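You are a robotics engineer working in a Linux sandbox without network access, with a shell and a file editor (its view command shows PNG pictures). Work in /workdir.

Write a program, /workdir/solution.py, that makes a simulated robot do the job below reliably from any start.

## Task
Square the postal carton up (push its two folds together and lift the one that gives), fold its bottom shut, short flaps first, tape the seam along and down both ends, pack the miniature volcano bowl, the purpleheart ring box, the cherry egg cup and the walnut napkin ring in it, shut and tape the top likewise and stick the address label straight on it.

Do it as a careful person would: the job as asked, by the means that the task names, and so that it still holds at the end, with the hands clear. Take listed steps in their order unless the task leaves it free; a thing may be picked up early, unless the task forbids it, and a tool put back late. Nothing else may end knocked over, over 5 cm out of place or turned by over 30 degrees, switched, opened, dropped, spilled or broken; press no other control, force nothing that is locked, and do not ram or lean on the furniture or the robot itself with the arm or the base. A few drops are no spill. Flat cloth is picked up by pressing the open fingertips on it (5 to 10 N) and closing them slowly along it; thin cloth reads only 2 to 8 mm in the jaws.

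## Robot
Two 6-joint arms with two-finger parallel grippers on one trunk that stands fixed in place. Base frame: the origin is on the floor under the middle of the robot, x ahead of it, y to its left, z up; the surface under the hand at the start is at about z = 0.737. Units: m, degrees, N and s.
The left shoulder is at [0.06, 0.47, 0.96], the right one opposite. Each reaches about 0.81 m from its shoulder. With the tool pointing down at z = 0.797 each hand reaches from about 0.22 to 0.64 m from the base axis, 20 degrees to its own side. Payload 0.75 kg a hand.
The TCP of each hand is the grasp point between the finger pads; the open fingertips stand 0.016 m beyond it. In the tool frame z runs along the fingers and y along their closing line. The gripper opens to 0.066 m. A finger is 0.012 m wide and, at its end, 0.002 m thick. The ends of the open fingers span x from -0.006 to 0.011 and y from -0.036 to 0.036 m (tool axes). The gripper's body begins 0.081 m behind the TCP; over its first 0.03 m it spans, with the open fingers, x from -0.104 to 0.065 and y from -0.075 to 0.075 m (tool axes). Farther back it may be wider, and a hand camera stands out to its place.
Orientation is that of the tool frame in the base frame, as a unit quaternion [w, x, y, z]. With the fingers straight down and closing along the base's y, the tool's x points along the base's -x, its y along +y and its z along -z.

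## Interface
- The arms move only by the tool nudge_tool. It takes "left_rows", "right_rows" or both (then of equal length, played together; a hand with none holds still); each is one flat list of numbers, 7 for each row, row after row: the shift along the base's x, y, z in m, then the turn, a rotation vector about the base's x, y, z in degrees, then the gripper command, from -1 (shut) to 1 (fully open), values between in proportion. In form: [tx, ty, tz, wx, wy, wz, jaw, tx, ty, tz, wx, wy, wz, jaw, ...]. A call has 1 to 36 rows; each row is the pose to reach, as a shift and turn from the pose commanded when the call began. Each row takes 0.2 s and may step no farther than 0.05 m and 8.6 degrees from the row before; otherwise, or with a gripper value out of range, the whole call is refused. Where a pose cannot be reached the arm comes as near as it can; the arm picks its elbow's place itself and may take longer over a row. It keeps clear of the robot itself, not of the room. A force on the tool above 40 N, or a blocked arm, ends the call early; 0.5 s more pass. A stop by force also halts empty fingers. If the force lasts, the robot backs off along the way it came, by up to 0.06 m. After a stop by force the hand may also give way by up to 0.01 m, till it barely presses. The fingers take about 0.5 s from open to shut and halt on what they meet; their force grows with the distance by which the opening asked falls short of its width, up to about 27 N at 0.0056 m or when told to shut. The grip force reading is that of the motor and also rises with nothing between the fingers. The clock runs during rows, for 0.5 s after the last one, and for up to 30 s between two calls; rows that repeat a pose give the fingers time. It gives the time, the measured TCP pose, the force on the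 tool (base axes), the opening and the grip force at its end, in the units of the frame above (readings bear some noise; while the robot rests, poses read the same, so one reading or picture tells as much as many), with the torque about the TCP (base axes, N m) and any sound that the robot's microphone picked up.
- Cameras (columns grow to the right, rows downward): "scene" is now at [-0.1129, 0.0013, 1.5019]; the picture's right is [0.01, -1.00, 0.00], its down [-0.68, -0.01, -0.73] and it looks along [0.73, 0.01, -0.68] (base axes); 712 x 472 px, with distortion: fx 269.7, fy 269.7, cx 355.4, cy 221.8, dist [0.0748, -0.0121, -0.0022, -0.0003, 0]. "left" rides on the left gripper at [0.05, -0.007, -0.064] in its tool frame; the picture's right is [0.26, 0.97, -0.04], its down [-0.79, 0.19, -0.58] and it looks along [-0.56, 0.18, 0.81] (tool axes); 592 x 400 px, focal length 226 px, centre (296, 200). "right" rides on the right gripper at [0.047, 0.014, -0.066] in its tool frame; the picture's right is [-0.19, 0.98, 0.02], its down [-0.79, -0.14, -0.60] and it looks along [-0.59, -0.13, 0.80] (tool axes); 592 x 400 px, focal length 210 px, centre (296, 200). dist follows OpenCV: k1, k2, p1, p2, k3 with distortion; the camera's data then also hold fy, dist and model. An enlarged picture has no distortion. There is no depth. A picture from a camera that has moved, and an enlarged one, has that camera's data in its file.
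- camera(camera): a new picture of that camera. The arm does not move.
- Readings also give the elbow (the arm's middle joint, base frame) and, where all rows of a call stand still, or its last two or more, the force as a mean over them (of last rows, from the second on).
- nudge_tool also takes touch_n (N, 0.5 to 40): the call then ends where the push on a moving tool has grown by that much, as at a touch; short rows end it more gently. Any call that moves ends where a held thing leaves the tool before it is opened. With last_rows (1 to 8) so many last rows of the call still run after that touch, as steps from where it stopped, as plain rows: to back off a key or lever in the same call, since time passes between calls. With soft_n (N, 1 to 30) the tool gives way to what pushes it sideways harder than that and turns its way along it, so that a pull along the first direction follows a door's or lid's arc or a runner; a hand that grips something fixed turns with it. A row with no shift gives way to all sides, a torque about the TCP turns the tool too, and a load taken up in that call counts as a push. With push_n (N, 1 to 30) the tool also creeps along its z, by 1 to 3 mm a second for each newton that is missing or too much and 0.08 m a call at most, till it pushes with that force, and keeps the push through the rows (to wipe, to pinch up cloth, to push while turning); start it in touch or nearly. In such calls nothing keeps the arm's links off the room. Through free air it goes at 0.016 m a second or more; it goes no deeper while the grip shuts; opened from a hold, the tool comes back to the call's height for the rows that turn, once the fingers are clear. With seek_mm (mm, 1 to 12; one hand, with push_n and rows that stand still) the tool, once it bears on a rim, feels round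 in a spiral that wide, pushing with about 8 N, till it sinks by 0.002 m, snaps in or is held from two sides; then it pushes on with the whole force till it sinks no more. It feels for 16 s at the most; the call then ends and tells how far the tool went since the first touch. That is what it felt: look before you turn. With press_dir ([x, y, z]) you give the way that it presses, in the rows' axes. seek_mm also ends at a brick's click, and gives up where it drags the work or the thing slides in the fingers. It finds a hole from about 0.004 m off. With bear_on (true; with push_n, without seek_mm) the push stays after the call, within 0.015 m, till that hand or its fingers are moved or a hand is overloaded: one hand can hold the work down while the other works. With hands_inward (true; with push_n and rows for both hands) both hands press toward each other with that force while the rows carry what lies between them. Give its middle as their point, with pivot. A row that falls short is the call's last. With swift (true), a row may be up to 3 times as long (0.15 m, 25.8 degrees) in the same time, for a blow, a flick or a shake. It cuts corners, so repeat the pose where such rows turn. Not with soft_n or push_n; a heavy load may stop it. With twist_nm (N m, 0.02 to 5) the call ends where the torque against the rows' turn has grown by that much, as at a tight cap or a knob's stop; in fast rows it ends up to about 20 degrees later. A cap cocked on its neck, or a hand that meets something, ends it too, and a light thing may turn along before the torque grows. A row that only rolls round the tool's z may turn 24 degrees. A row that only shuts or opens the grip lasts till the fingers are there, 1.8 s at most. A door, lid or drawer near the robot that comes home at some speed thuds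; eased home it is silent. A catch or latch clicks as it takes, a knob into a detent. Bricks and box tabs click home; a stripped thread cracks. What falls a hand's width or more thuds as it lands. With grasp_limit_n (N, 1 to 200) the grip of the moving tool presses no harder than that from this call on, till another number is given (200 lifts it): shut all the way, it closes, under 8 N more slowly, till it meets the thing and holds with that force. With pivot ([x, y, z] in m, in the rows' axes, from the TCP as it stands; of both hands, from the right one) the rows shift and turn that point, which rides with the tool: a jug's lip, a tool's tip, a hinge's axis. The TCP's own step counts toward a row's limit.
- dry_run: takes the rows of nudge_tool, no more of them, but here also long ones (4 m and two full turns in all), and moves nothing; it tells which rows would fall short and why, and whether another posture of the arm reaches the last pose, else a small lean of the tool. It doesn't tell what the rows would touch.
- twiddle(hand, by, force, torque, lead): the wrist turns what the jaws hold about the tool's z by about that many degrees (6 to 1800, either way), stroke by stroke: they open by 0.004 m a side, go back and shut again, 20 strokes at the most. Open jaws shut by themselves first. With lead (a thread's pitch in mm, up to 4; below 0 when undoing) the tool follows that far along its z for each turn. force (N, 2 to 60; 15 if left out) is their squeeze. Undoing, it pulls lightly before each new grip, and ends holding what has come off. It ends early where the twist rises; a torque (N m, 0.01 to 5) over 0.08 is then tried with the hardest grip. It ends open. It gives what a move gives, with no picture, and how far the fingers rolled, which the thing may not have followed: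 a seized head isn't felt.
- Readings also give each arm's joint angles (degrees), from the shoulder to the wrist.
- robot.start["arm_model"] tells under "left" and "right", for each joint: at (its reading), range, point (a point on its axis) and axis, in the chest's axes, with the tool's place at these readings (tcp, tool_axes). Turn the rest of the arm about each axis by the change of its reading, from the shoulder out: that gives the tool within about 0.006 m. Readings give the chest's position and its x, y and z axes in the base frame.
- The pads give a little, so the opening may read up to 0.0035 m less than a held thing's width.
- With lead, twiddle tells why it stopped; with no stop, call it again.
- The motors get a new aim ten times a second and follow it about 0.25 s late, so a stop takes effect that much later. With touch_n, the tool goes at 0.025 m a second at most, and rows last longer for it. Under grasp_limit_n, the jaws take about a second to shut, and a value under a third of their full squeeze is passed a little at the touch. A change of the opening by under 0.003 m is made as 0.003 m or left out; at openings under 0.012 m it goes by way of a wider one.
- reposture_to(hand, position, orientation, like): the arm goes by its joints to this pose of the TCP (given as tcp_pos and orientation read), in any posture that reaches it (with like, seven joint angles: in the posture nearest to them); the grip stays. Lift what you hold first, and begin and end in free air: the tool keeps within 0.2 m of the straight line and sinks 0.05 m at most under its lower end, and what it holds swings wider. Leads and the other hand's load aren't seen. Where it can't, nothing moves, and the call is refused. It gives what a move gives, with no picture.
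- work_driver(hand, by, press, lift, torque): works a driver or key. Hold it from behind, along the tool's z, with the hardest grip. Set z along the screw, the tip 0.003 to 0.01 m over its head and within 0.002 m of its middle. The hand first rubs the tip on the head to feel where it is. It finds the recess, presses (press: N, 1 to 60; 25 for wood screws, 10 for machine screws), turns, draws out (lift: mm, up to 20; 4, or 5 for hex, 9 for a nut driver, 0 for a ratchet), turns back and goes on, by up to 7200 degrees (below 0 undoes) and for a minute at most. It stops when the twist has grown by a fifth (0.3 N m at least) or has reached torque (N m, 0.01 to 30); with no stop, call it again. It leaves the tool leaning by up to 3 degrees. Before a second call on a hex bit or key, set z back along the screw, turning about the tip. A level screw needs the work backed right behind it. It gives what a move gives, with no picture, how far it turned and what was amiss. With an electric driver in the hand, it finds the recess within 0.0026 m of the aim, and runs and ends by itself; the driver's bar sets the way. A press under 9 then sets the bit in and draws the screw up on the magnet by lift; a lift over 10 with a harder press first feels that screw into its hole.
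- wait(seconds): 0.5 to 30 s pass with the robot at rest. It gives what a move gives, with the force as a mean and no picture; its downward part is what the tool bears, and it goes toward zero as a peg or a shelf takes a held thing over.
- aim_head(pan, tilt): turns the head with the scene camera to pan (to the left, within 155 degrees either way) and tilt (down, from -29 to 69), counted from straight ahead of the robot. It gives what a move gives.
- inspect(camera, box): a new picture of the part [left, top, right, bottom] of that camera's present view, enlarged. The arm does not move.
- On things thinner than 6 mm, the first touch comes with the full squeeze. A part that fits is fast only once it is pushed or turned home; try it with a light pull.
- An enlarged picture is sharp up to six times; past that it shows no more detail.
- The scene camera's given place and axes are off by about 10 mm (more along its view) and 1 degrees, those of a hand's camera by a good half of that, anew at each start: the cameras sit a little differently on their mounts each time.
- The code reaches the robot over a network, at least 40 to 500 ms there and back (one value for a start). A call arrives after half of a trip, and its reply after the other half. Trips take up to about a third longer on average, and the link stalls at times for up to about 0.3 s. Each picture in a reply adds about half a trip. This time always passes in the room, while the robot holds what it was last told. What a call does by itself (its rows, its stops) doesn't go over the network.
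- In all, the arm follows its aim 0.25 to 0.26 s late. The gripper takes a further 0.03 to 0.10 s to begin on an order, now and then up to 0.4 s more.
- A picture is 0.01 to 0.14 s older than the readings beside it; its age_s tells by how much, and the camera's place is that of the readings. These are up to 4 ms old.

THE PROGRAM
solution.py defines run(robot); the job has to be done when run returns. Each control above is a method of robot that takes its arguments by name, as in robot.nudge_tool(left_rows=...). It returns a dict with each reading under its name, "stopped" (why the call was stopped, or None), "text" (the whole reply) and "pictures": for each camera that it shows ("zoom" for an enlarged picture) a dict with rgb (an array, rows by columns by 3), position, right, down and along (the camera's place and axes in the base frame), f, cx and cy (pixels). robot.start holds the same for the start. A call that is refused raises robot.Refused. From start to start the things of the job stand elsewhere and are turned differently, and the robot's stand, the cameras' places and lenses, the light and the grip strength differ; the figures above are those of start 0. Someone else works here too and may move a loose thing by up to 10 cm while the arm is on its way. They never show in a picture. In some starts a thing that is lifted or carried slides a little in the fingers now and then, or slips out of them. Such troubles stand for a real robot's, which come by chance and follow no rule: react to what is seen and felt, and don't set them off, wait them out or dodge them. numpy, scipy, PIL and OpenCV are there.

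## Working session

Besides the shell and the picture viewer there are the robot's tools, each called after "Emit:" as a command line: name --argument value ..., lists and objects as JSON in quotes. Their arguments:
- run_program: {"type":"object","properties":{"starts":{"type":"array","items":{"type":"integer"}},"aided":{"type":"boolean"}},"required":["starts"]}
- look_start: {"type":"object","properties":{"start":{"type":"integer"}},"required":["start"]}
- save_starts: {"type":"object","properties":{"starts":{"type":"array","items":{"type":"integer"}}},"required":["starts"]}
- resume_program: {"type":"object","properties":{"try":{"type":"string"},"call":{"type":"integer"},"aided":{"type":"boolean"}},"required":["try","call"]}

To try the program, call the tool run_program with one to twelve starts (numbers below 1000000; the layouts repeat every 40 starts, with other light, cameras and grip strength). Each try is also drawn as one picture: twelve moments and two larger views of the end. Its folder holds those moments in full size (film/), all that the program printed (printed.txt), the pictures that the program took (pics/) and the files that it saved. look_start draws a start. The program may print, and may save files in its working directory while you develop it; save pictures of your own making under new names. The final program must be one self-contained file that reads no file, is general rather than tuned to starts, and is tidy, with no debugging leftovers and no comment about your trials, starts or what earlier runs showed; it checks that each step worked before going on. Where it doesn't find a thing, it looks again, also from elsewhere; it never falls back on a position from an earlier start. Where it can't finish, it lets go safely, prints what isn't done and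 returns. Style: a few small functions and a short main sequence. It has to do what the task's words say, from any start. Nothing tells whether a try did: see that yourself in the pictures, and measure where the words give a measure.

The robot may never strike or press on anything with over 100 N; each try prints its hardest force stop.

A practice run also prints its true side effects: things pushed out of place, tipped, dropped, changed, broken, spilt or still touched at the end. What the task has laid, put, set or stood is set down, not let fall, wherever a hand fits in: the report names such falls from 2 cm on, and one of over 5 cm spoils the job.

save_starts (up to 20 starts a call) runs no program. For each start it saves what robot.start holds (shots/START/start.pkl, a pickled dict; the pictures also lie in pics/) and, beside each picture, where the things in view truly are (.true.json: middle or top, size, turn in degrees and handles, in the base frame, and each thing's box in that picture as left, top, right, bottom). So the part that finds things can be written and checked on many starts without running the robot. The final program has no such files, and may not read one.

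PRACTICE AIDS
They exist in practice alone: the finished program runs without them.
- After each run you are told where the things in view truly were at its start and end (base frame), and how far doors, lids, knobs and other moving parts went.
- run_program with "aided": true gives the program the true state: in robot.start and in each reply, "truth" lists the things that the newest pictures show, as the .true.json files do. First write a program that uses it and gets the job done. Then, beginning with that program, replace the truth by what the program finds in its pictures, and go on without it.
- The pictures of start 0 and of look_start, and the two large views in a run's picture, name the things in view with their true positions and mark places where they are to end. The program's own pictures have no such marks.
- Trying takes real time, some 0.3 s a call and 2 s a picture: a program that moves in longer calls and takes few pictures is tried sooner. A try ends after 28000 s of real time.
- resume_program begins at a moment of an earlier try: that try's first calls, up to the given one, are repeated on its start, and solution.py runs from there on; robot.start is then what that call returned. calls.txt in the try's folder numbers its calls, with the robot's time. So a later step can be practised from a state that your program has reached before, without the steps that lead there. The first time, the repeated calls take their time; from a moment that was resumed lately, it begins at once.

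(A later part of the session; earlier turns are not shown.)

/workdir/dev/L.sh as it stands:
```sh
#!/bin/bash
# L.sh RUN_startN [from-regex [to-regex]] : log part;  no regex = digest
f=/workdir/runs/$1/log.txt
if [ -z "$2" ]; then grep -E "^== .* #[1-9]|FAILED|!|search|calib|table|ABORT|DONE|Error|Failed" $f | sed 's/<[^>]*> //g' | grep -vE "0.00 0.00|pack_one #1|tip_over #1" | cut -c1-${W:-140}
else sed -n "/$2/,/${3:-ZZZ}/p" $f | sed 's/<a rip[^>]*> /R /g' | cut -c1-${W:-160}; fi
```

```bash
cd /workdir; cat > dev/D.sh <<'E'
#!/bin/bash
# D.sh RUN : short digest of all starts of a run
for d in /workdir/runs/$1_start*; do echo "### $(basename $d)"; W=${W:-110} /workdir/dev/L.sh $(basename $d) | grep -vE "^calib|^table|search|tight"; done
E
chmod +x dev/D.sh; dev/D.sh 101; grep -h -E " (square|over):" runs/101_start*/log.txt | cut -c1-130
```

```text
### 101_start100
== 0 square_up #1 call 211 t 379 cpu 50
  541 FAILED the napkin ring is out of reach @927: 421 -42 799 yaw -14 tilt 90 a -1 tb-24
  552 FAILED the napkin ring is out of reach @927: 421 -42 799 yaw -14 tilt 90 a -1 tb-24
== 10 pack_one #2 call 560 t 1108 cpu 119
  563 FAILED the napkin ring is out of reach @927: 421 -42 799 yaw -14 tilt 90 a -1 tb-24
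== 10 pack_one #3 call 571 t 1124 cpu 123
  574 FAILED the napkin ring is out of reach @927: 421 -42 799 yaw -14 tilt 90 a -1 tb-24
== 10 pack_one #4 call 582 t 1141 cpu 127
  585 FAILED the napkin ring is out of reach @927: 421 -42 799 yaw -14 tilt 90 a -1 tb-24
== 10 pack_one #5 call 593 t 1157 cpu 131
  596 FAILED the napkin ring is out of reach @927: 421 -42 799 yaw -14 tilt 90 a -1 tb-24
ABORT Traceback (most recent call last):
    raise Failed(reason)
<run_path>.Failed: the napkin ring is out of reach
### 101_start101
DONE
### 101_start105
DONE
### 101_start106
DONE
### 101_start109
  141 FAILED the volcano bowl was moved @1089: 378 -197 737 yaw -66 tilt 0 a 2 
== 0 square_up #1 call 149 t 233 cpu 28
  ! 253 stopped in row 6 (right hand): the force on the tool passed its limit at 42 N (the readings are from a
  256 FAILED a move was cut short @1094: 370 -157 745 yaw -86 tilt 6 a 77  | l 0 0 0 F 0 -1 0 g 65 | r 1 -2 0 
  ! 259 stopped in row 12 (left hand): the arm was blocked (hand on something outside)
== 0 square_up #2 call 265 t 446 cpu 53
  ! 346 stopped in row 3 (left hand): the force on the tool passed its limit at 59 N (the readings are from af
  349 FAILED a move was cut short @1094: 387 -79 742 yaw -82 tilt 3 a 72  | l 1 1 -1 F 2 -0 -3 g 66 | r -1 -1 
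  ! 352 stopped in row 13 (left hand): the arm was blocked (hand on something outside)
== 0 square_up #3 call 358 t 594 cpu 64
  !! no better spot egg cup
== 0 square_up #4 call 426 t 742 cpu 80
== 0 square_up #5 call 490 t 886 cpu 94
ABORT Traceback (most recent call last):
    raise Failed(reason)
<run_path>.Failed: a move was cut short
### 101_start133
  ! 281 stopped in row 28 (left hand): the held thing left the tool
DONE
### 101_start81
  543 FAILED the ring box was moved @923: 425 -45 795 yaw -19 tilt 90 a -1 tb-26
== 10 pack_one #2 call 551 t 1102 cpu 100
DONE
### 101_start83
== 0 square_up #1 call 228 t 423 cpu 41
  478 FAILED the egg cup was moved @927: 420 -46 795 yaw -15 tilt 90 a -1 tb-24
  ! 588 stopped in row 5 (right hand): the held thing left the tool
  590 FAILED a thing slipped from the hand @923: 420 -46 795 yaw -15 tilt 90 a 88 bf90 bl90 tf-18 | r -1 -2 -1
== 10 pack_one #2 call 598 t 1190 cpu 110
DONE
### 101_start85
DONE
### 101_start89
  156 FAILED the egg cup was moved @1089: 430 -87 744 yaw -97 tilt 0 a -1 
== 0 square_up #1 call 164 t 268 cpu 31
== 0 square_up #2 call 232 t 404 cpu 55
  ! 307 stopped in row 27 (left hand): the held thing left the tool
DONE
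### 101_start94
DONE
### 101_start96
DONE
  201 square: 402 -145 756 yaw -87 tilt 6 a 85  | l 8 4 4 F -4 10 9 g 65 | r 20 -19 9 F -5 -18 22 g 67
  205 over: 402 29 749 yaw -90 tilt 0 a 40  | l -1 2 -2 F 4 -2 -2 g 66 | r 3 -2 -3 F -4 -4 2 g 66
  262 square: 398 -96 754 yaw -91 tilt 3 a 92  | l 5 4 4 F -5 9 9 g 65 | r 10 -8 7 F -6 -12 21 g 66
  266 over: 403 -104 749 yaw -91 tilt 0 a 135  | l 0 2 -1 F 5 -2 -3 g 66 | r 6 -2 7 F -6 -8 17 g 66
  202 square: 388 -94 751 yaw -94 tilt 2 a 97 bl2 | l 4 2 1 F -3 7 8 g 65 | r 4 1 5 F -2 -3 14 g 66
  206 over: 389 -98 748 yaw -94 tilt 0 a 135  | l 2 0 3 F 4 -2 -2 g 66 | r 6 0 7 F -5 -6 12 g 65
  202 square: 356 -19 754 yaw -77 tilt 3 a 94  | l -1 1 4 F -7 12 16 g 65 | r 8 -3 7 F -5 -11 23 g 66
  206 over: 368 -27 750 yaw -79 tilt 0 a 135  | l -5 1 -2 F 2 -4 -2 g 66 | r 7 -4 8 F -4 -10 20 g 66
  206 square: 374 -172 747 yaw -90 tilt 2 a 100  | l 7 1 6 F -5 9 10 g 65 | r 2 5 3 F -3 -3 18 g 66
  210 over: 380 -176 743 yaw -90 tilt 0 a 135  | l 1 1 -2 F 4 -4 -2 g 66 | r 5 -1 7 F -6 -7 19 g 65
  418 square: 374 -147 737 yaw -71 tilt 0 a 3  | l 5 0 3 F 1 -2 2 g 66 | r -6 -10 -15 F 1 -0 1 g 66
  422 over: 374 -147 737 yaw -71 tilt 0 a 3  | l 1 -1 1 F 2 -4 -3 g 66 | r -4 -17 -9 F -2 -1 2 g 66
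  482 square: 371 -148 737 yaw -71 tilt 0 a 3  | l 3 -1 3 F -0 0 4 g 66 | r -7 -11 -16 F 1 0 1 g 66
  486 over: 371 -148 737 yaw -71 tilt 0 a 3  | l 3 2 -2 F 2 -3 -3 g 66 | r -5 -16 -10 F -1 -1 1 g 66
  546 square: 374 -148 737 yaw -73 tilt 0 a 3  | l 1 -2 3 F -1 2 5 g 66 | r -9 -12 -17 F -1 -1 1 g 66
  550 over: 374 -148 737 yaw -73 tilt 0 a 3  | l 1 0 -2 F 3 -4 -2 g 66 | r -9 -18 -14 F -3 -3 1 g 66
  254 square: 359 -82 746 yaw -79 tilt 5 a 86  | l 10 5 5 F -4 13 14 g 65 | r 20 -17 8 F -3 -20 23 g 67
  258 over: 360 -83 740 yaw -79 tilt 0 a 135  | l 1 -2 2 F 3 -3 -2 g 66 | r 2 3 6 F -6 -7 16 g 66
  218 square: 384 -34 751 yaw -82 tilt 5 a 86  | l 2 5 5 F -12 20 23 g 66 | r 18 -15 10 F -6 -18 24 g 66
  222 over: 388 11 744 yaw -83 tilt 0 a 118  | l -1 -0 1 F 4 -2 -3 g 66 | r 1 23 30 F -1 5 21 g 66
  220 square: 386 -154 744 yaw -87 tilt 0 a 2  | l -0 -2 1 F 1 -3 2 g 66 | r -6 -0 -13 F -4 -2 0 g 66
  224 over: 386 -154 744 yaw -87 tilt 0 a 2  | l 2 -1 -1 F 3 -4 -2 g 66 | r -2 -2 -7 F -3 -3 0 g 66
  260 square: 392 -147 748 yaw -84 tilt 2 a 98  | l 3 1 4 F -3 6 8 g 65 | r 1 0 5 F -7 -6 20 g 66
  264 over: 401 -153 744 yaw -84 tilt 0 a 135  | l 0 0 -3 F 3 -3 -4 g 66 | r 5 -2 7 F -6 -8 22 g 65
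  234 square: 380 -4 739 yaw -82 tilt 4 a 92  | l 3 2 2 F -4 6 11 g 65 | r 14 -8 8 F -4 -13 22 g 66
  238 over: 391 -10 734 yaw -83 tilt 0 a 135  | l 1 -1 0 F 4 -1 -2 g 66 | r 8 -3 7 F -4 -8 19 g 65
  222 square: 367 -74 752 yaw -92 tilt 6 a 83  | l 7 5 3 F -2 8 9 g 65 | r 22 -21 11 F -5 -25 26 g 67
  226 over: 373 102 744 yaw -94 tilt 0 a 38  | l 2 -0 -3 F 4 -2 -2 g 66 | r -0 -2 -7 F -4 -4 1 g 66
  284 square: 359 -60 750 yaw -91 tilt 4 a 91  | l 5 3 5 F -5 10 12 g 65 | r 14 -12 8 F -5 -18 24 g 67
  288 over: 366 -67 744 yaw -91 tilt 0 a 135  | l -1 1 -1 F 2 -1 -2 g 66 | r 6 -1 7 F -3 -8 18 g 66
  184 square: 422 -82 742 yaw -87 tilt 6 a 89  | l 5 0 4 F -5 9 10 g 65 | r 19 -16 9 F -5 -16 21 g 66
  188 over: 428 -84 736 yaw -88 tilt 0 a 135  | l -1 -1 -3 F 5 -2 -2 g 66 | r 7 -1 6 F -5 -6 13 g 66
  190 square: 369 -117 757 yaw -88 tilt 6 a 85  | l 2 1 5 F -5 10 12 g 65 | r 18 -21 8 F -6 -22 25 g 67
  194 over: 371 -120 750 yaw -95 tilt 0 a 135 tb-8 | l 1 0 0 F 4 -3 -2 g 66 | r 1 0 5 F -4 -7 18 g 66
```

```bash
cd /workdir && diff -r dev/src_100 src
```

```text
diff -r dev/src_100/f_carton.py src/f_carton.py
50c50
<     tilt += (44 - tilt) * t * t + np.interp(angle, (90, 102), (0, 7))
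---
>     tilt += (44 - tilt) * t * t + np.interp(angle, (80, 95), (0, 7))
108c108
<     g.move(*((on_folds(carton, step[0], 8, 0, up)[0], right(*step)) for step in ((92, 4, 6), (102, 3, 15))), step=0.008)
---
>     g.move(*((on_folds(carton, step[0], 8, 0, up)[0], right(*step)) for step in ((90, 4, 6), (97, 2, 14))), step=0.008)
111c111
<     g.right.move(right(112, 0, 16), right(124, 0, 11), right(137, 0, 8), step=0.006)
---
>     g.right.move(right(110, 0, 15), right(124, 0, 11), right(137, 0, 7), step=0.006)
127c127
<                *(clearance(on_folds(to, angle, out=0.015)[0], [item]) - 0.008 for angle in (2, 45, 102)),
---
>                *(clearance(on_folds(to, angle, out=0.015)[0], [item]) - 0.008 for angle in (2, 45, 97)),
136c136
<         hands = [on_folds(to, 2, out=0.008), on_folds(to, 45), on_folds(to, 70), *((on_folds(to, 102)[0], astride(to, a)) for a in (30, 137))]
---
>         hands = [on_folds(to, 2, out=0.008), on_folds(to, 45), on_folds(to, 70), *((on_folds(to, 97)[0], astride(to, a)) for a in (30, 137))]
diff -r dev/src_100/i_job.py src/i_job.py
4,6c4,6
<     """Take a hand up, and back too if it lies flat; by the shoulder alone where that is out of reach."""
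<     pose = above(shifted(arm.goal, -0.04 * arm.R[:, 2] * (arm.R[2, 2] > -0.7)), height)
<     arm.move(pose if ease(arm, [pose]) > 0 else arm.pose(arm.q - 15 * np.eye(7)[1])._replace(jaw=pose.jaw), step=0.015)
---
>     """Draw a hand back and take it up; by the shoulder alone where that is out of reach."""
>     way = [above(shifted(arm.goal, -0.035 * arm.R[:, 2]), up) for up in (0.005, height - 0.02)]
>     arm.move(*way if ease(arm, way) > -0.5 else [arm.pose(arm.q - 15 * np.eye(7)[1])._replace(jaw=arm.goal.jaw)], step=0.015)
```

```bash
cd /workdir && cat src/f_carton.py
```

```text
BENCH, SEAM, SHEAR = np.array([0.40, -0.125, 0]), -18, 0.014


def bench_place(g):
    """Where the carton stands for folding, taping and packing, as a block."""
    places = [Solid(BENCH + [x, y, g.table], heading(SEAM), (LONG / 2 + BOARD, SHORT / 2 + BOARD), 0.0, g.table + WALL + FLAP)
              for x in (0, -0.01, -0.02) for y in np.arange(-0.04, 0.05, 0.01)]
    fixed = g.solids("carton", *ITEMS)
    return max(places, key=lambda place: 2 * min(0.035, *(gap(place, solid) for solid in fixed)) - norm((place.centre - BENCH)[:2]))


def footprint(flat):
    return Solid(flat.centre, flat.seam, ((LONG + SHORT) / 2, WALL / 2 + FLAP), 0.0, flat.centre[2] + 0.007)


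def slide_way(flat, to, count=6):
    """The flat carton on its way to another place; it shifts early and turns late."""
    return [flat._replace(centre=flat.centre + t * (2 - t) * (to.centre - flat.centre), yaw=flat.yaw + t * t * (to.yaw - flat.yaw))
            for t in np.linspace(0, 1, count)]


def on_top(flat, left, aside, force=0.0, up=0.0):
    """Fingertips on top of the flat carton, toward its two folds."""
    top = flat.centre + (0.007 + up) * Z
    return (tip_at(top + flat.axes @ (aside / 2 - 0.14, aside, 0), tool_axes(left, -Z), -0.4, -force * Z),
            tip_at(top + 0.06 * flat.seam, tool_axes(-Z, heading(-150)), -0.4, -force * Z))


def slide(g, flat, to):
    """Press on the flat carton with both hands and slide it to another place."""
    way, height = slide_way(flat, to._replace(centre=to.centre + 0.012 * unit(to.centre - flat.centre)), 9), SHORT * slope(X, g.carton.angle)[2]
    hold = max(((slope(heading(yaw), -pitch), aside) for aside in (0, 0.04) for pitch in (75, 60, 45) for yaw in (-100, -85, -45, -30, -15)),
               key=lambda hold: ease(g.left, [on_top(t, *hold)[0] for t in way], g.solids("carton")) - 5 * hold[1])
    log('  slide', fmt(hold[0] * 100), hold[1])  # dbg
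    g.approach("carton", *on_top(flat, *hold, up=height + 0.075))
    g.move(on_top(flat, *hold, up=height + 0.015), free=True)
    g.move(*(on_top(t, *hold, 5, -0.003) for t in way), step=0.008)
    g.move(on_top(to, *hold), on_top(to, *hold, up=height + 0.075))


def on_folds(carton, angle, force=0.0, out=0.0, up=(0, 0), tilt=11):
    """The corner of one left finger in the left fold, the flanks of the right fingers on the right fold.

    That finger stands on the table, so its tilt sets its corner to the crease's height."""
    u, v, left = carton.seam, carton.left, left_fold(carton)
    right = left + LONG * u + SHORT * slope(u, angle)
    t = np.interp(angle, (15, 70), (0, 1))
    tilt += (44 - tilt) * t * t + np.interp(angle, (80, 95), (0, 7))
    R = turn(Z, 55 * max(0, 1 - 1.7 * t)) @ turn(v, -tilt) @ turn(u, -32 * (1 - t * t)) @ tool_axes(-Z, -u)
    return (finger_at(left - (0.008 + out) * u + (0.002 + 0.003 * t + up[0]) * Z, R, v, force * (0.5 - 0.4 * t) * u),
            tip_at(right + (0.008 + 0.012 * t + out) * u + (up[1] - 0.004 - 0.003 * t) * Z, turn(v, -26 * t) @ tool_axes(-Z, u), 0.3,
                   -force * slope(u, 0.4 * angle)))


def astride(carton, angle, force=0.0, down=0.0, out=0.0):
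    """The right fingers astride the raised fold: one pushes the right wall, the other bears down on the upper one."""
    u, (along, _, rise) = carton.seam, slope(X, max(angle, 65))
    tip = left_fold(carton) + (LONG + out + (BOARD - 0.024 * along) / rise) * u + SHORT * slope(u, angle) - 0.024 * Z
    return finger_at(tip, tool_axes(slope(-u, -65), -carton.left), u, -force * u - down * Z)


def strength(point):
    """How hard the right arm can push sideways at a point before it counts as blocked."""
    return min(27, 0.052 * STIFFNESS[0] / norm(point[:2] - (0.06, -0.47)) ** 2)


def push_folds(g, carton, tilt):
    """Push the folds together and lift the right one, which gives. The left finger stays as a stop."""
    def go(*steps):
        g.move(*(on_folds(carton, max(angle, carton.angle), force, out, up, tilt) for angle, force, out in steps), step=0.008, swing=5)
    g.approach("carton", *on_folds(carton, carton.angle, 0, 0.008, (0.08, 0.08), tilt))
    g.hoped = [lying(left_fold(carton), carton.yaw, angle) for angle in (20, 45, 70, 88)]
    g.move(*(on_folds(carton, carton.angle, 0, 0.008, (z, z), tilt) for z in (0.02, 0.008)), free=True)
    up, flat = (0.008 - feel_down(g.left), 0), carton.angle < 6
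    if g.left.p[2] > on_folds(carton, carton.angle, tilt=tilt)[0].p[2] + 0.012:
        raise Failed("something is in the way of the left hand")
    if flat:
        feel_down(g.right)
        up = up[0], g.right.p[2] + 0.003 - on_folds(carton, carton.angle)[1].p[2]
    go((0, 0, 0.008), (0, 8, 0))
    span = norm(g.left.tip - g.right.tip)
    for force in (13, 18, 21, 23, 25, 27) if flat else (14,):
        go((8, force, 0))
        if norm(g.right.sent.p - g.right.told.p) > 0.053 or norm(g.right.force) > 23:
            break
    note(g, f'up {fmt(np.array(up) * 1000)} force {force} span {span:.3f}')  # dbg
    go((12, force - 2, 0), (17, 18, 0), (24, 13, 0), (40, 7, 0))
    note(g, f'span {norm(g.left.tip - g.right.tip):.3f}')  # dbg
    if norm(g.left.tip - g.right.tip) > span + 0.012:
        go((20, 6, 0), (0, 4, 0), (0, 0, 0.005))
        raise Failed("the carton did not open")
    go((55, 5, 0), (70, 4, 0), (80, 4, 0))
    g.call("wait", seconds=5)
    g.right.move(*(on_folds(carton, max(angle, carton.angle), 0, out)[1] for angle, out in ((62, 0), (45, 0.002), (28, 0.01))), step=0.012)
    bend_over(g, carton, up)


def bend_over(g, carton, up):
    """Lean the walls so far over that they spring back to square. Past square the stop has to go, and the table holds the carton."""
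    def right(angle, *push):
        return astride(carton, max(angle, carton.angle), *push)
    g.right.move(above(g.right.goal, 0.07), above(right(24, 0, 0, 0.01), 0.08), free=True)
    note(g, 'rest')  # dbg
    g.right.move(right(24, 0, 0, 0.01), right(24, 11), right(40, 10), right(55, 7), right(68, 5), right(80, 4), step=0.008)
    note(g, 'fork')  # dbg
    g.move(*((on_folds(carton, step[0], 8, 0, up)[0], right(*step)) for step in ((90, 4, 6), (97, 2, 14))), step=0.008)
    note(g, 'square')  # dbg
    g.left.move(above(shifted(g.left.goal, -0.025 * carton.seam), 0.06), above(shifted(g.left.goal, -0.15 * carton.seam), 0.16))
    g.right.move(right(110, 0, 15), right(124, 0, 11), right(137, 0, 7), step=0.006)
    g.call("wait", seconds=10)
    note(g, 'over')  # dbg
    g.right.move(right(124, 0, 5), right(110, 0, 3), right(100), step=0.006)
    g.right.move(above(shifted(g.right.goal, 0.02 * carton.seam), 0.012), above(shifted(g.right.goal, 0.04 * carton.seam)), step=0.015)


def leaning_room(flat, solid):
    """How far a block is from the left wall when that leans out past square."""
    reach = min(0.133, 1.4 * (solid.top - flat.centre[2] + 0.012))
    return gap(solid, footprint(flat._replace(centre=flat.centre - reach * flat.seam)))


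def spare_room(flat, to, bench, item):
    """How far an item is out of the way of sliding the carton to a place, squaring it there and standing it on the bench."""
    return min(gap(item, bench) - 0.03, (item.centre - bench.centre) @ heading(SEAM + 90) - 0.125, leaning_room(to, item),
               *(clearance(on_folds(to, angle, out=0.015)[0], [item]) - 0.008 for angle in (2, 45, 97)),
               *(gap(item, footprint(on)) - 0.005 for on in slide_way(flat, to)[1:]))


def squaring_place(g, flat, bench, bother):
    """The place for squaring that the hands reach well and that asks for the least moving about."""
    fixed, items = g.solids("carton", *ITEMS), [g.things[name].solid for name in ITEMS]

    def mark(to):
        hands = [on_folds(to, 2, out=0.008), on_folds(to, 45), on_folds(to, 70), *((on_folds(to, 97)[0], astride(to, a)) for a in (30, 137))]
        room = min(ease(arm, poses, fixed) for arm, poses in zip(g.arms, zip(*hands)))
        if room < 0:
            return room - 9
        gaps = [min(gap(footprint(t), solid) for solid in [PLATFORM, *fixed]) for t in slide_way(flat, to)]
        return (min(room, 0.6) + 50 * min(0, min(gaps) - min(gaps[0], 0.015), *(leaning_room(to, solid) for solid in fixed))
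                + strength(hands[0][1].p) / 20 - 0.15 * sum(spare_room(flat, to, bench, item) < 0 for item in items)
                - bother * (to is not flat) - norm(to.centre - flat.centre) - abs(to.yaw - flat.yaw) / 200)
    return max([flat] + [flat._replace(centre=np.array([x, y, flat.centre[2]]), yaw=yaw) for x in np.arange(0.36, 0.45, 0.02)
                         for y in np.arange(-0.26, -0.05, 0.02) for yaw in (flat.yaw, -90, -75, -60)], key=mark)


def make_room(g, room):
    """Shift the items that lack room, as far toward the robot as may be."""
    for name in sorted(ITEMS, key=lambda name: -g.things[name].place[1]):
        if room(g.things[name].solid) < 0 and room(g.see(name).solid) < 0:
            lack = room(g.things[name].solid)
            shift_item(g, name, lambda item: 40 * min(room(item), 0.014) - item.centre @ (2, 1, 0), lambda item: room(item) > lack + 0.01)


def square_up(g):
    bench = bench_place(g)
    for bother in (0.15, 0.3, 0.5) if g.carton.angle < 55 else ():
        flat = lying(left_fold(g.carton), g.carton.yaw)
        to = squaring_place(g, flat, bench, bother + g.carton.angle / 100)
        log('  place', fmt(flat.centre[:2] * 1000), round(flat.yaw), '->', fmt(to.centre[:2] * 1000), round(to.yaw), 'bench', fmt(bench.centre * 1000))  # dbg
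        make_room(g, partial(spare_room, flat, to, bench))
        if to is flat:
            break
        slide(g, flat, to)
        see_carton(g, *(lying(left_fold(on), on.yaw, g.carton.angle) for on in slide_way(flat, to)[3:]))
    push_folds(g, g.carton, (11, 7, 15)[g.attempt % 3])


def stand(g):
    """Take the open carton by a long bottom flap and stand it on its top flaps; while it hangs, it shears away from the robot."""
    carton, (u, v, w) = g.carton, g.carton.axes.T
    to = Carton(bench_place(g).centre + (FLAP + WALL / 2) * Z, SEAM, 180 - carton.angle, UPRIGHT)
    hinge = carton.centre + (SHORT * slope(u, carton.angle) + BOARD * w) / 2 - (WALL / 2 + BOARD) * v

    def way(bend, yaw):
        grip = tip_at(hinge - 0.038 * v, turn(w, yaw) @ tool_axes(v, u), SHUT)
        bent, edge = moved(grip, turn(u, -bend), hinge, hinge), hinge - FLAP * v
        around = moved(grip, turn(u, -bend), edge, edge + min(bend, 25) * 0.0006 * w)._replace(jaw=OPEN)
        last = moved(grip, to.axes @ turn(Z, 180) @ carton.axes.T, carton.centre, to.centre - SHEAR * to.seam)
        return [shifted(around, -0.06 * around.R[:, 2]), around, bent, last]
    near, around, bent, last = way(*max(product(range(0, 41, 5), (-20, 0, 20, 40)),
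                                        key=lambda c: min(ease(g.right, way(*c)), 0.8) - c[0] / 200 - c[1] / 1000))
    log('  stand ease', round(ease(g.right, [near, around, bent, last]), 2))  # dbg
    g.approach("carton", right=above(near, 0.05))
    g.hoped = [to]
    g.right.move(near, free=True)
    g.right.move(around, step=0.015)
    g.right.move(bent, step=0.015, hold=1)
    note(g, 'pinch')  # dbg
    check_grip(g.right, "flap", 0.0008)
    hanging = moved(last, turn(Z, (carton.yaw - SEAM) % 360 - 180), last.p, [*(bent.p + last.p)[:2] / 2, last.p[2] + 0.07])
    g.right.move(above(bent, 0.04), hanging, above(last, 0.07), above(last, 0.015), step=0.02, free=True)
    note(g, 'hang')  # dbg
    g.right.move(last, last._replace(jaw=0), step=0.008, hold=2)
    g.right.move(above(g.right.goal))


def on_flap(hinge, inward, angle, radius, force):
    """A point on the outside of a flap that is folded in by an angle, and the push that folds it on."""
    along, push = slope(inward, 90 - angle), slope(inward, -angle)
    return hinge + radius * along - BOARD * push, force * push


def on_short_flaps(box, angle, radius, force=0.0, gap=0.066):
    """One finger of each hand on a short flap; the other comes down outside the end wall."""
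    for s in (1, -1):
        point, push = on_flap(box.rim - s * (LONG / 2 * box.seam + 0.012 * box.left), s * box.seam, angle, radius, force)
        yield finger_at(point, tool_axes(slope(-s * box.left, -64), s * box.left), s * box.seam, push, gap)


def fold_short_flaps(g):
    """Fold both short flaps in so far that they spring back to level."""
    def go(*steps, **options):
        g.move(*(on_short_flaps(g.carton, *step) for step in steps), **options)
    g.hoped = [g.carton._replace(flaps=(g.carton.flaps[0], 92, g.carton.flaps[2], 92))]
    g.swing(*on_short_flaps(g.carton, -15, 0.1))
    go((-25, 0.06), free=True)
    go((0, 0.055, 1), (20, 0.052, 4), (45, 0.05, 5), (70, 0.046, 5), (95, 0.042, 5), (125, 0.042, 5),
       (138, 0.044, 5, 0.052), (146, 0.045, 3, 0.036), (156, 0.046, 0, 0.024), step=0.007, hold=3)
    g.call("wait", seconds=7)
    note(g, 'short')  # dbg
    go((125, 0.044, 0), (90, 0.044), (15, 0.075), step=0.015)
    g.move(*([shifted(arm.goal, SIDE[arm.side] * out * g.carton.left + 0.035 * Z) for arm in g.arms] for out in (0.04, 0.16)))


def on_long_flaps(box, angle, radius, force=0.0):
    """Both open fingers of each hand on a long flap."""
    for inward in (-box.left, box.left):
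        point, push = on_flap(box.rim - SHORT / 2 * inward + BOARD * Z - 0.025 * box.seam, inward, angle, radius, force)
        yield tip_at(point, tool_axes(slope(inward, -32), -Z), OPEN, push)


def hold_long_flap(arm, box):
    """Press the long flap on an arm's side down with one finger, and with it the short ones; the other finger braces the wall."""
    def hold(out, force=0.0):
        tip = box.lid + (SHORT / 2 + BOARD + out) * left - 0.025 * box.seam - 0.042 * Z
        return finger_at(tip, tool_axes(slope(-left, -50), -box.seam), left, -force * (Z + 0.3 * left))
    left = SIDE[arm.side] * box.left
    arm.swing(above(hold(0.015), 0.1))
    arm.move(above(hold(0.015), 0.045), free=True)
    arm.move(hold(0.012, 5), hold(0, 13), step=0.01)


def fold_long_flaps(g):
    """Fold both long flaps in, which also turns the box to suit the hands. Where one is in already, its hand holds the box by it."""
    def hands(box, *step):
        return {arm: pose for arm, pose in zip(g.arms, on_long_flaps(box, *step)) if arm not in holding}

    def go(box, *steps, **options):
        g.move(*(hands(box, *step) for step in steps), **options)
    holding = [arm for arm, fold in zip(g.arms, g.carton.flaps[::2]) if fold > 35][:1]
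    shut = g.carton._replace(yaw=SEAM, angle=90, flaps=(53, 90, 53, 90))
    g.hoped = [shut]
    for arm in holding:
        hold_long_flap(arm, g.carton)
    g.swing(*map(hands(g.carton, -45, 0.13).get, g.arms))
    go(g.carton, (-50, 0.065), free=True)
    go(g.carton, (-25, 0.06), (-5, 0.06), step=0.007)
    go(shut, (0, 0.06, 3), (20, 0.062, 6), (45, 0.065, 6), (70, 0.06, 6), (90, 0.052, 7), step=0.007)
    g.call("wait", seconds=6)
    note(g, 'long')  # dbg
    go(shut, (70, 0.056), (20, 0.07), (-45, 0.13), step=0.015)
    for arm in holding:
        arm.move(above(shifted(arm.goal, -0.06 * arm.goal.R[:, 2]), 0.06), step=0.015)


def on_walls(point, seam, roll, force=0.0, out=0.0, pitch=7):
    """The open fingers of both hands on the long walls; they grip only when nearly square to them."""
    for left in (np.cross(Z, seam), np.cross(seam, Z)):
        yield tip_at(point + (SHORT / 2 + BOARD + out) * left, tool_axes(slope(-left, -pitch), slope(-seam, 18 - roll)), 0.6, -force * left)


def carry_box(g, way, pitch=7, lift=0.018):
    """Squeeze the box between the hands and take it along a way of points, each with its seam and roll."""
    def on(at, force=0.0, out=0.0, up=0.0, steep=0):
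        return on_walls(at[0] + up * Z, *at[1:], force, out, max(pitch, steep))
    first, last = partial(on, way[0]), partial(on, way[-1])
    g.approach("carton", *first(0, 0.06, 0.1, 20))
    g.move(first(0, 0.015), free=True)
    g.move(first(0), first(8), step=0.008)
    g.move(*(on(at, 8, 0, lift) for at in way), last(8), last(0), step=0.012, swing=5)
    note(g, 'tipped')  # dbg
    g.move(last(0, 0.015, 0.005, 10), last(0, 0.025, 0.035, 15), last(0, 0.06, 0.1, 20), last(0, 0.06, 0.16, 20))


def centre_box(g):
    """Take the upright box back to the bench if it has got away from there. Once it has a bottom, it is slid."""
    box, bench = g.carton, bench_place(g).centre
    if box.upright and (norm((box.centre - bench)[:2] / (0.025, 0.04)) > 1 or abs(box.yaw - SEAM) > 14):
        to, pitch = box._replace(centre=np.array([*bench[:2], box.centre[2]]), yaw=SEAM), 25 if box.base else 7
        ways = [[(on.centre + 0.025 * Z - back * on.seam, on.seam, 90) for on in (box, to)] for back in (0, 0.03, 0.06)]
        way = max(ways, key=lambda way: min(0.3, *(ease(arm, [pose]) for at in way for out in (0, 0.03)
                                                   for arm, pose in zip(g.arms, on_walls(*at, 0, out, pitch)))))
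        log('  !! centre box', fmt((box.centre - bench)[:2] * 1000), round(box.yaw), round(1000 * (way[0][0] - box.centre) @ box.seam))  # dbg
        carry_box(g, way, pitch, 0 if box.base else 0.018)
        see_carton(g, to, box)


def tip_over(g):
    """Squeeze the box ahead of its middle and tip it onto the face that is toward the robot, higher up where things stand close."""
    box, bench, solids = g.carton, bench_place(g).centre, g.solids("carton")
    half, ahead, back, stance = (0.109, 0.012, 0.025, ON_END) if box.upright else (0.0545, 0.032, 0.02, UPRIGHT)
    to = bench - back * heading(SEAM)

    def tipping(yaw, up):
        foot = np.array([*box.centre[:2], g.table]) + (ahead + 0.75 * up) * box.seam
        return [(foot + t * (to - foot) + slope(X, 90 * t) @ (0.13 + up, 0, half + ahead + 0.75 * up) * Z,
                 heading(box.yaw + t * (SEAM + yaw - box.yaw)), 90 * t) for t in np.linspace(0, 1, 10)]
    way = max((tipping(yaw, up) for up in (0, 0.006, 0.012) for yaw in (0, 5, 10)),
              key=lambda way: min(0.007, *(round(clearance(next(on_walls(*at)), solids), 3) for at in way)))
    log('  tip', round(1000 * (way[0][0][2] - g.table)), round(bearing(way[-1][1])))  # dbg
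    g.hoped = [Carton(to if box.upright else bench, bearing(way[-1][1]), 90, stance, base=True)]
    carry_box(g, way)


def in_long_flaps(box, angle, radius, force=0.0):
    """One finger of each hand on the inside of a long flap."""
    for inward, pitch in ((-box.left, 55), (box.left, 75)):
        point, push = on_flap(box.rim - SHORT / 2 * inward + BOARD * Z, inward, angle, radius, 1)
        yield finger_at(point + BOARD * push, tool_axes(slope(box.seam, -pitch), -box.seam), inward, -force * push)


def spread_flaps(g):
    """Bend the long flaps outward to make room for the hand."""
    def go(*steps, **options):
        g.move(*(in_long_flaps(g.carton, *step) for step in steps), **options)
    g.hoped = [g.carton._replace(flaps=(-20, 0, -20, 0))]
    g.swing(*in_long_flaps(g.carton, 0, 0.12))
    go((10, 0.09), (20, 0.055), free=True)
    go((0, 0.052, 1), (-20, 0.052, 5), (-48, 0.052, 5), step=0.007)
    g.call("wait", seconds=5)
    note(g, 'spread')  # dbg
    go((-30, 0.055), (0, 0.08), (0, 0.12))
```

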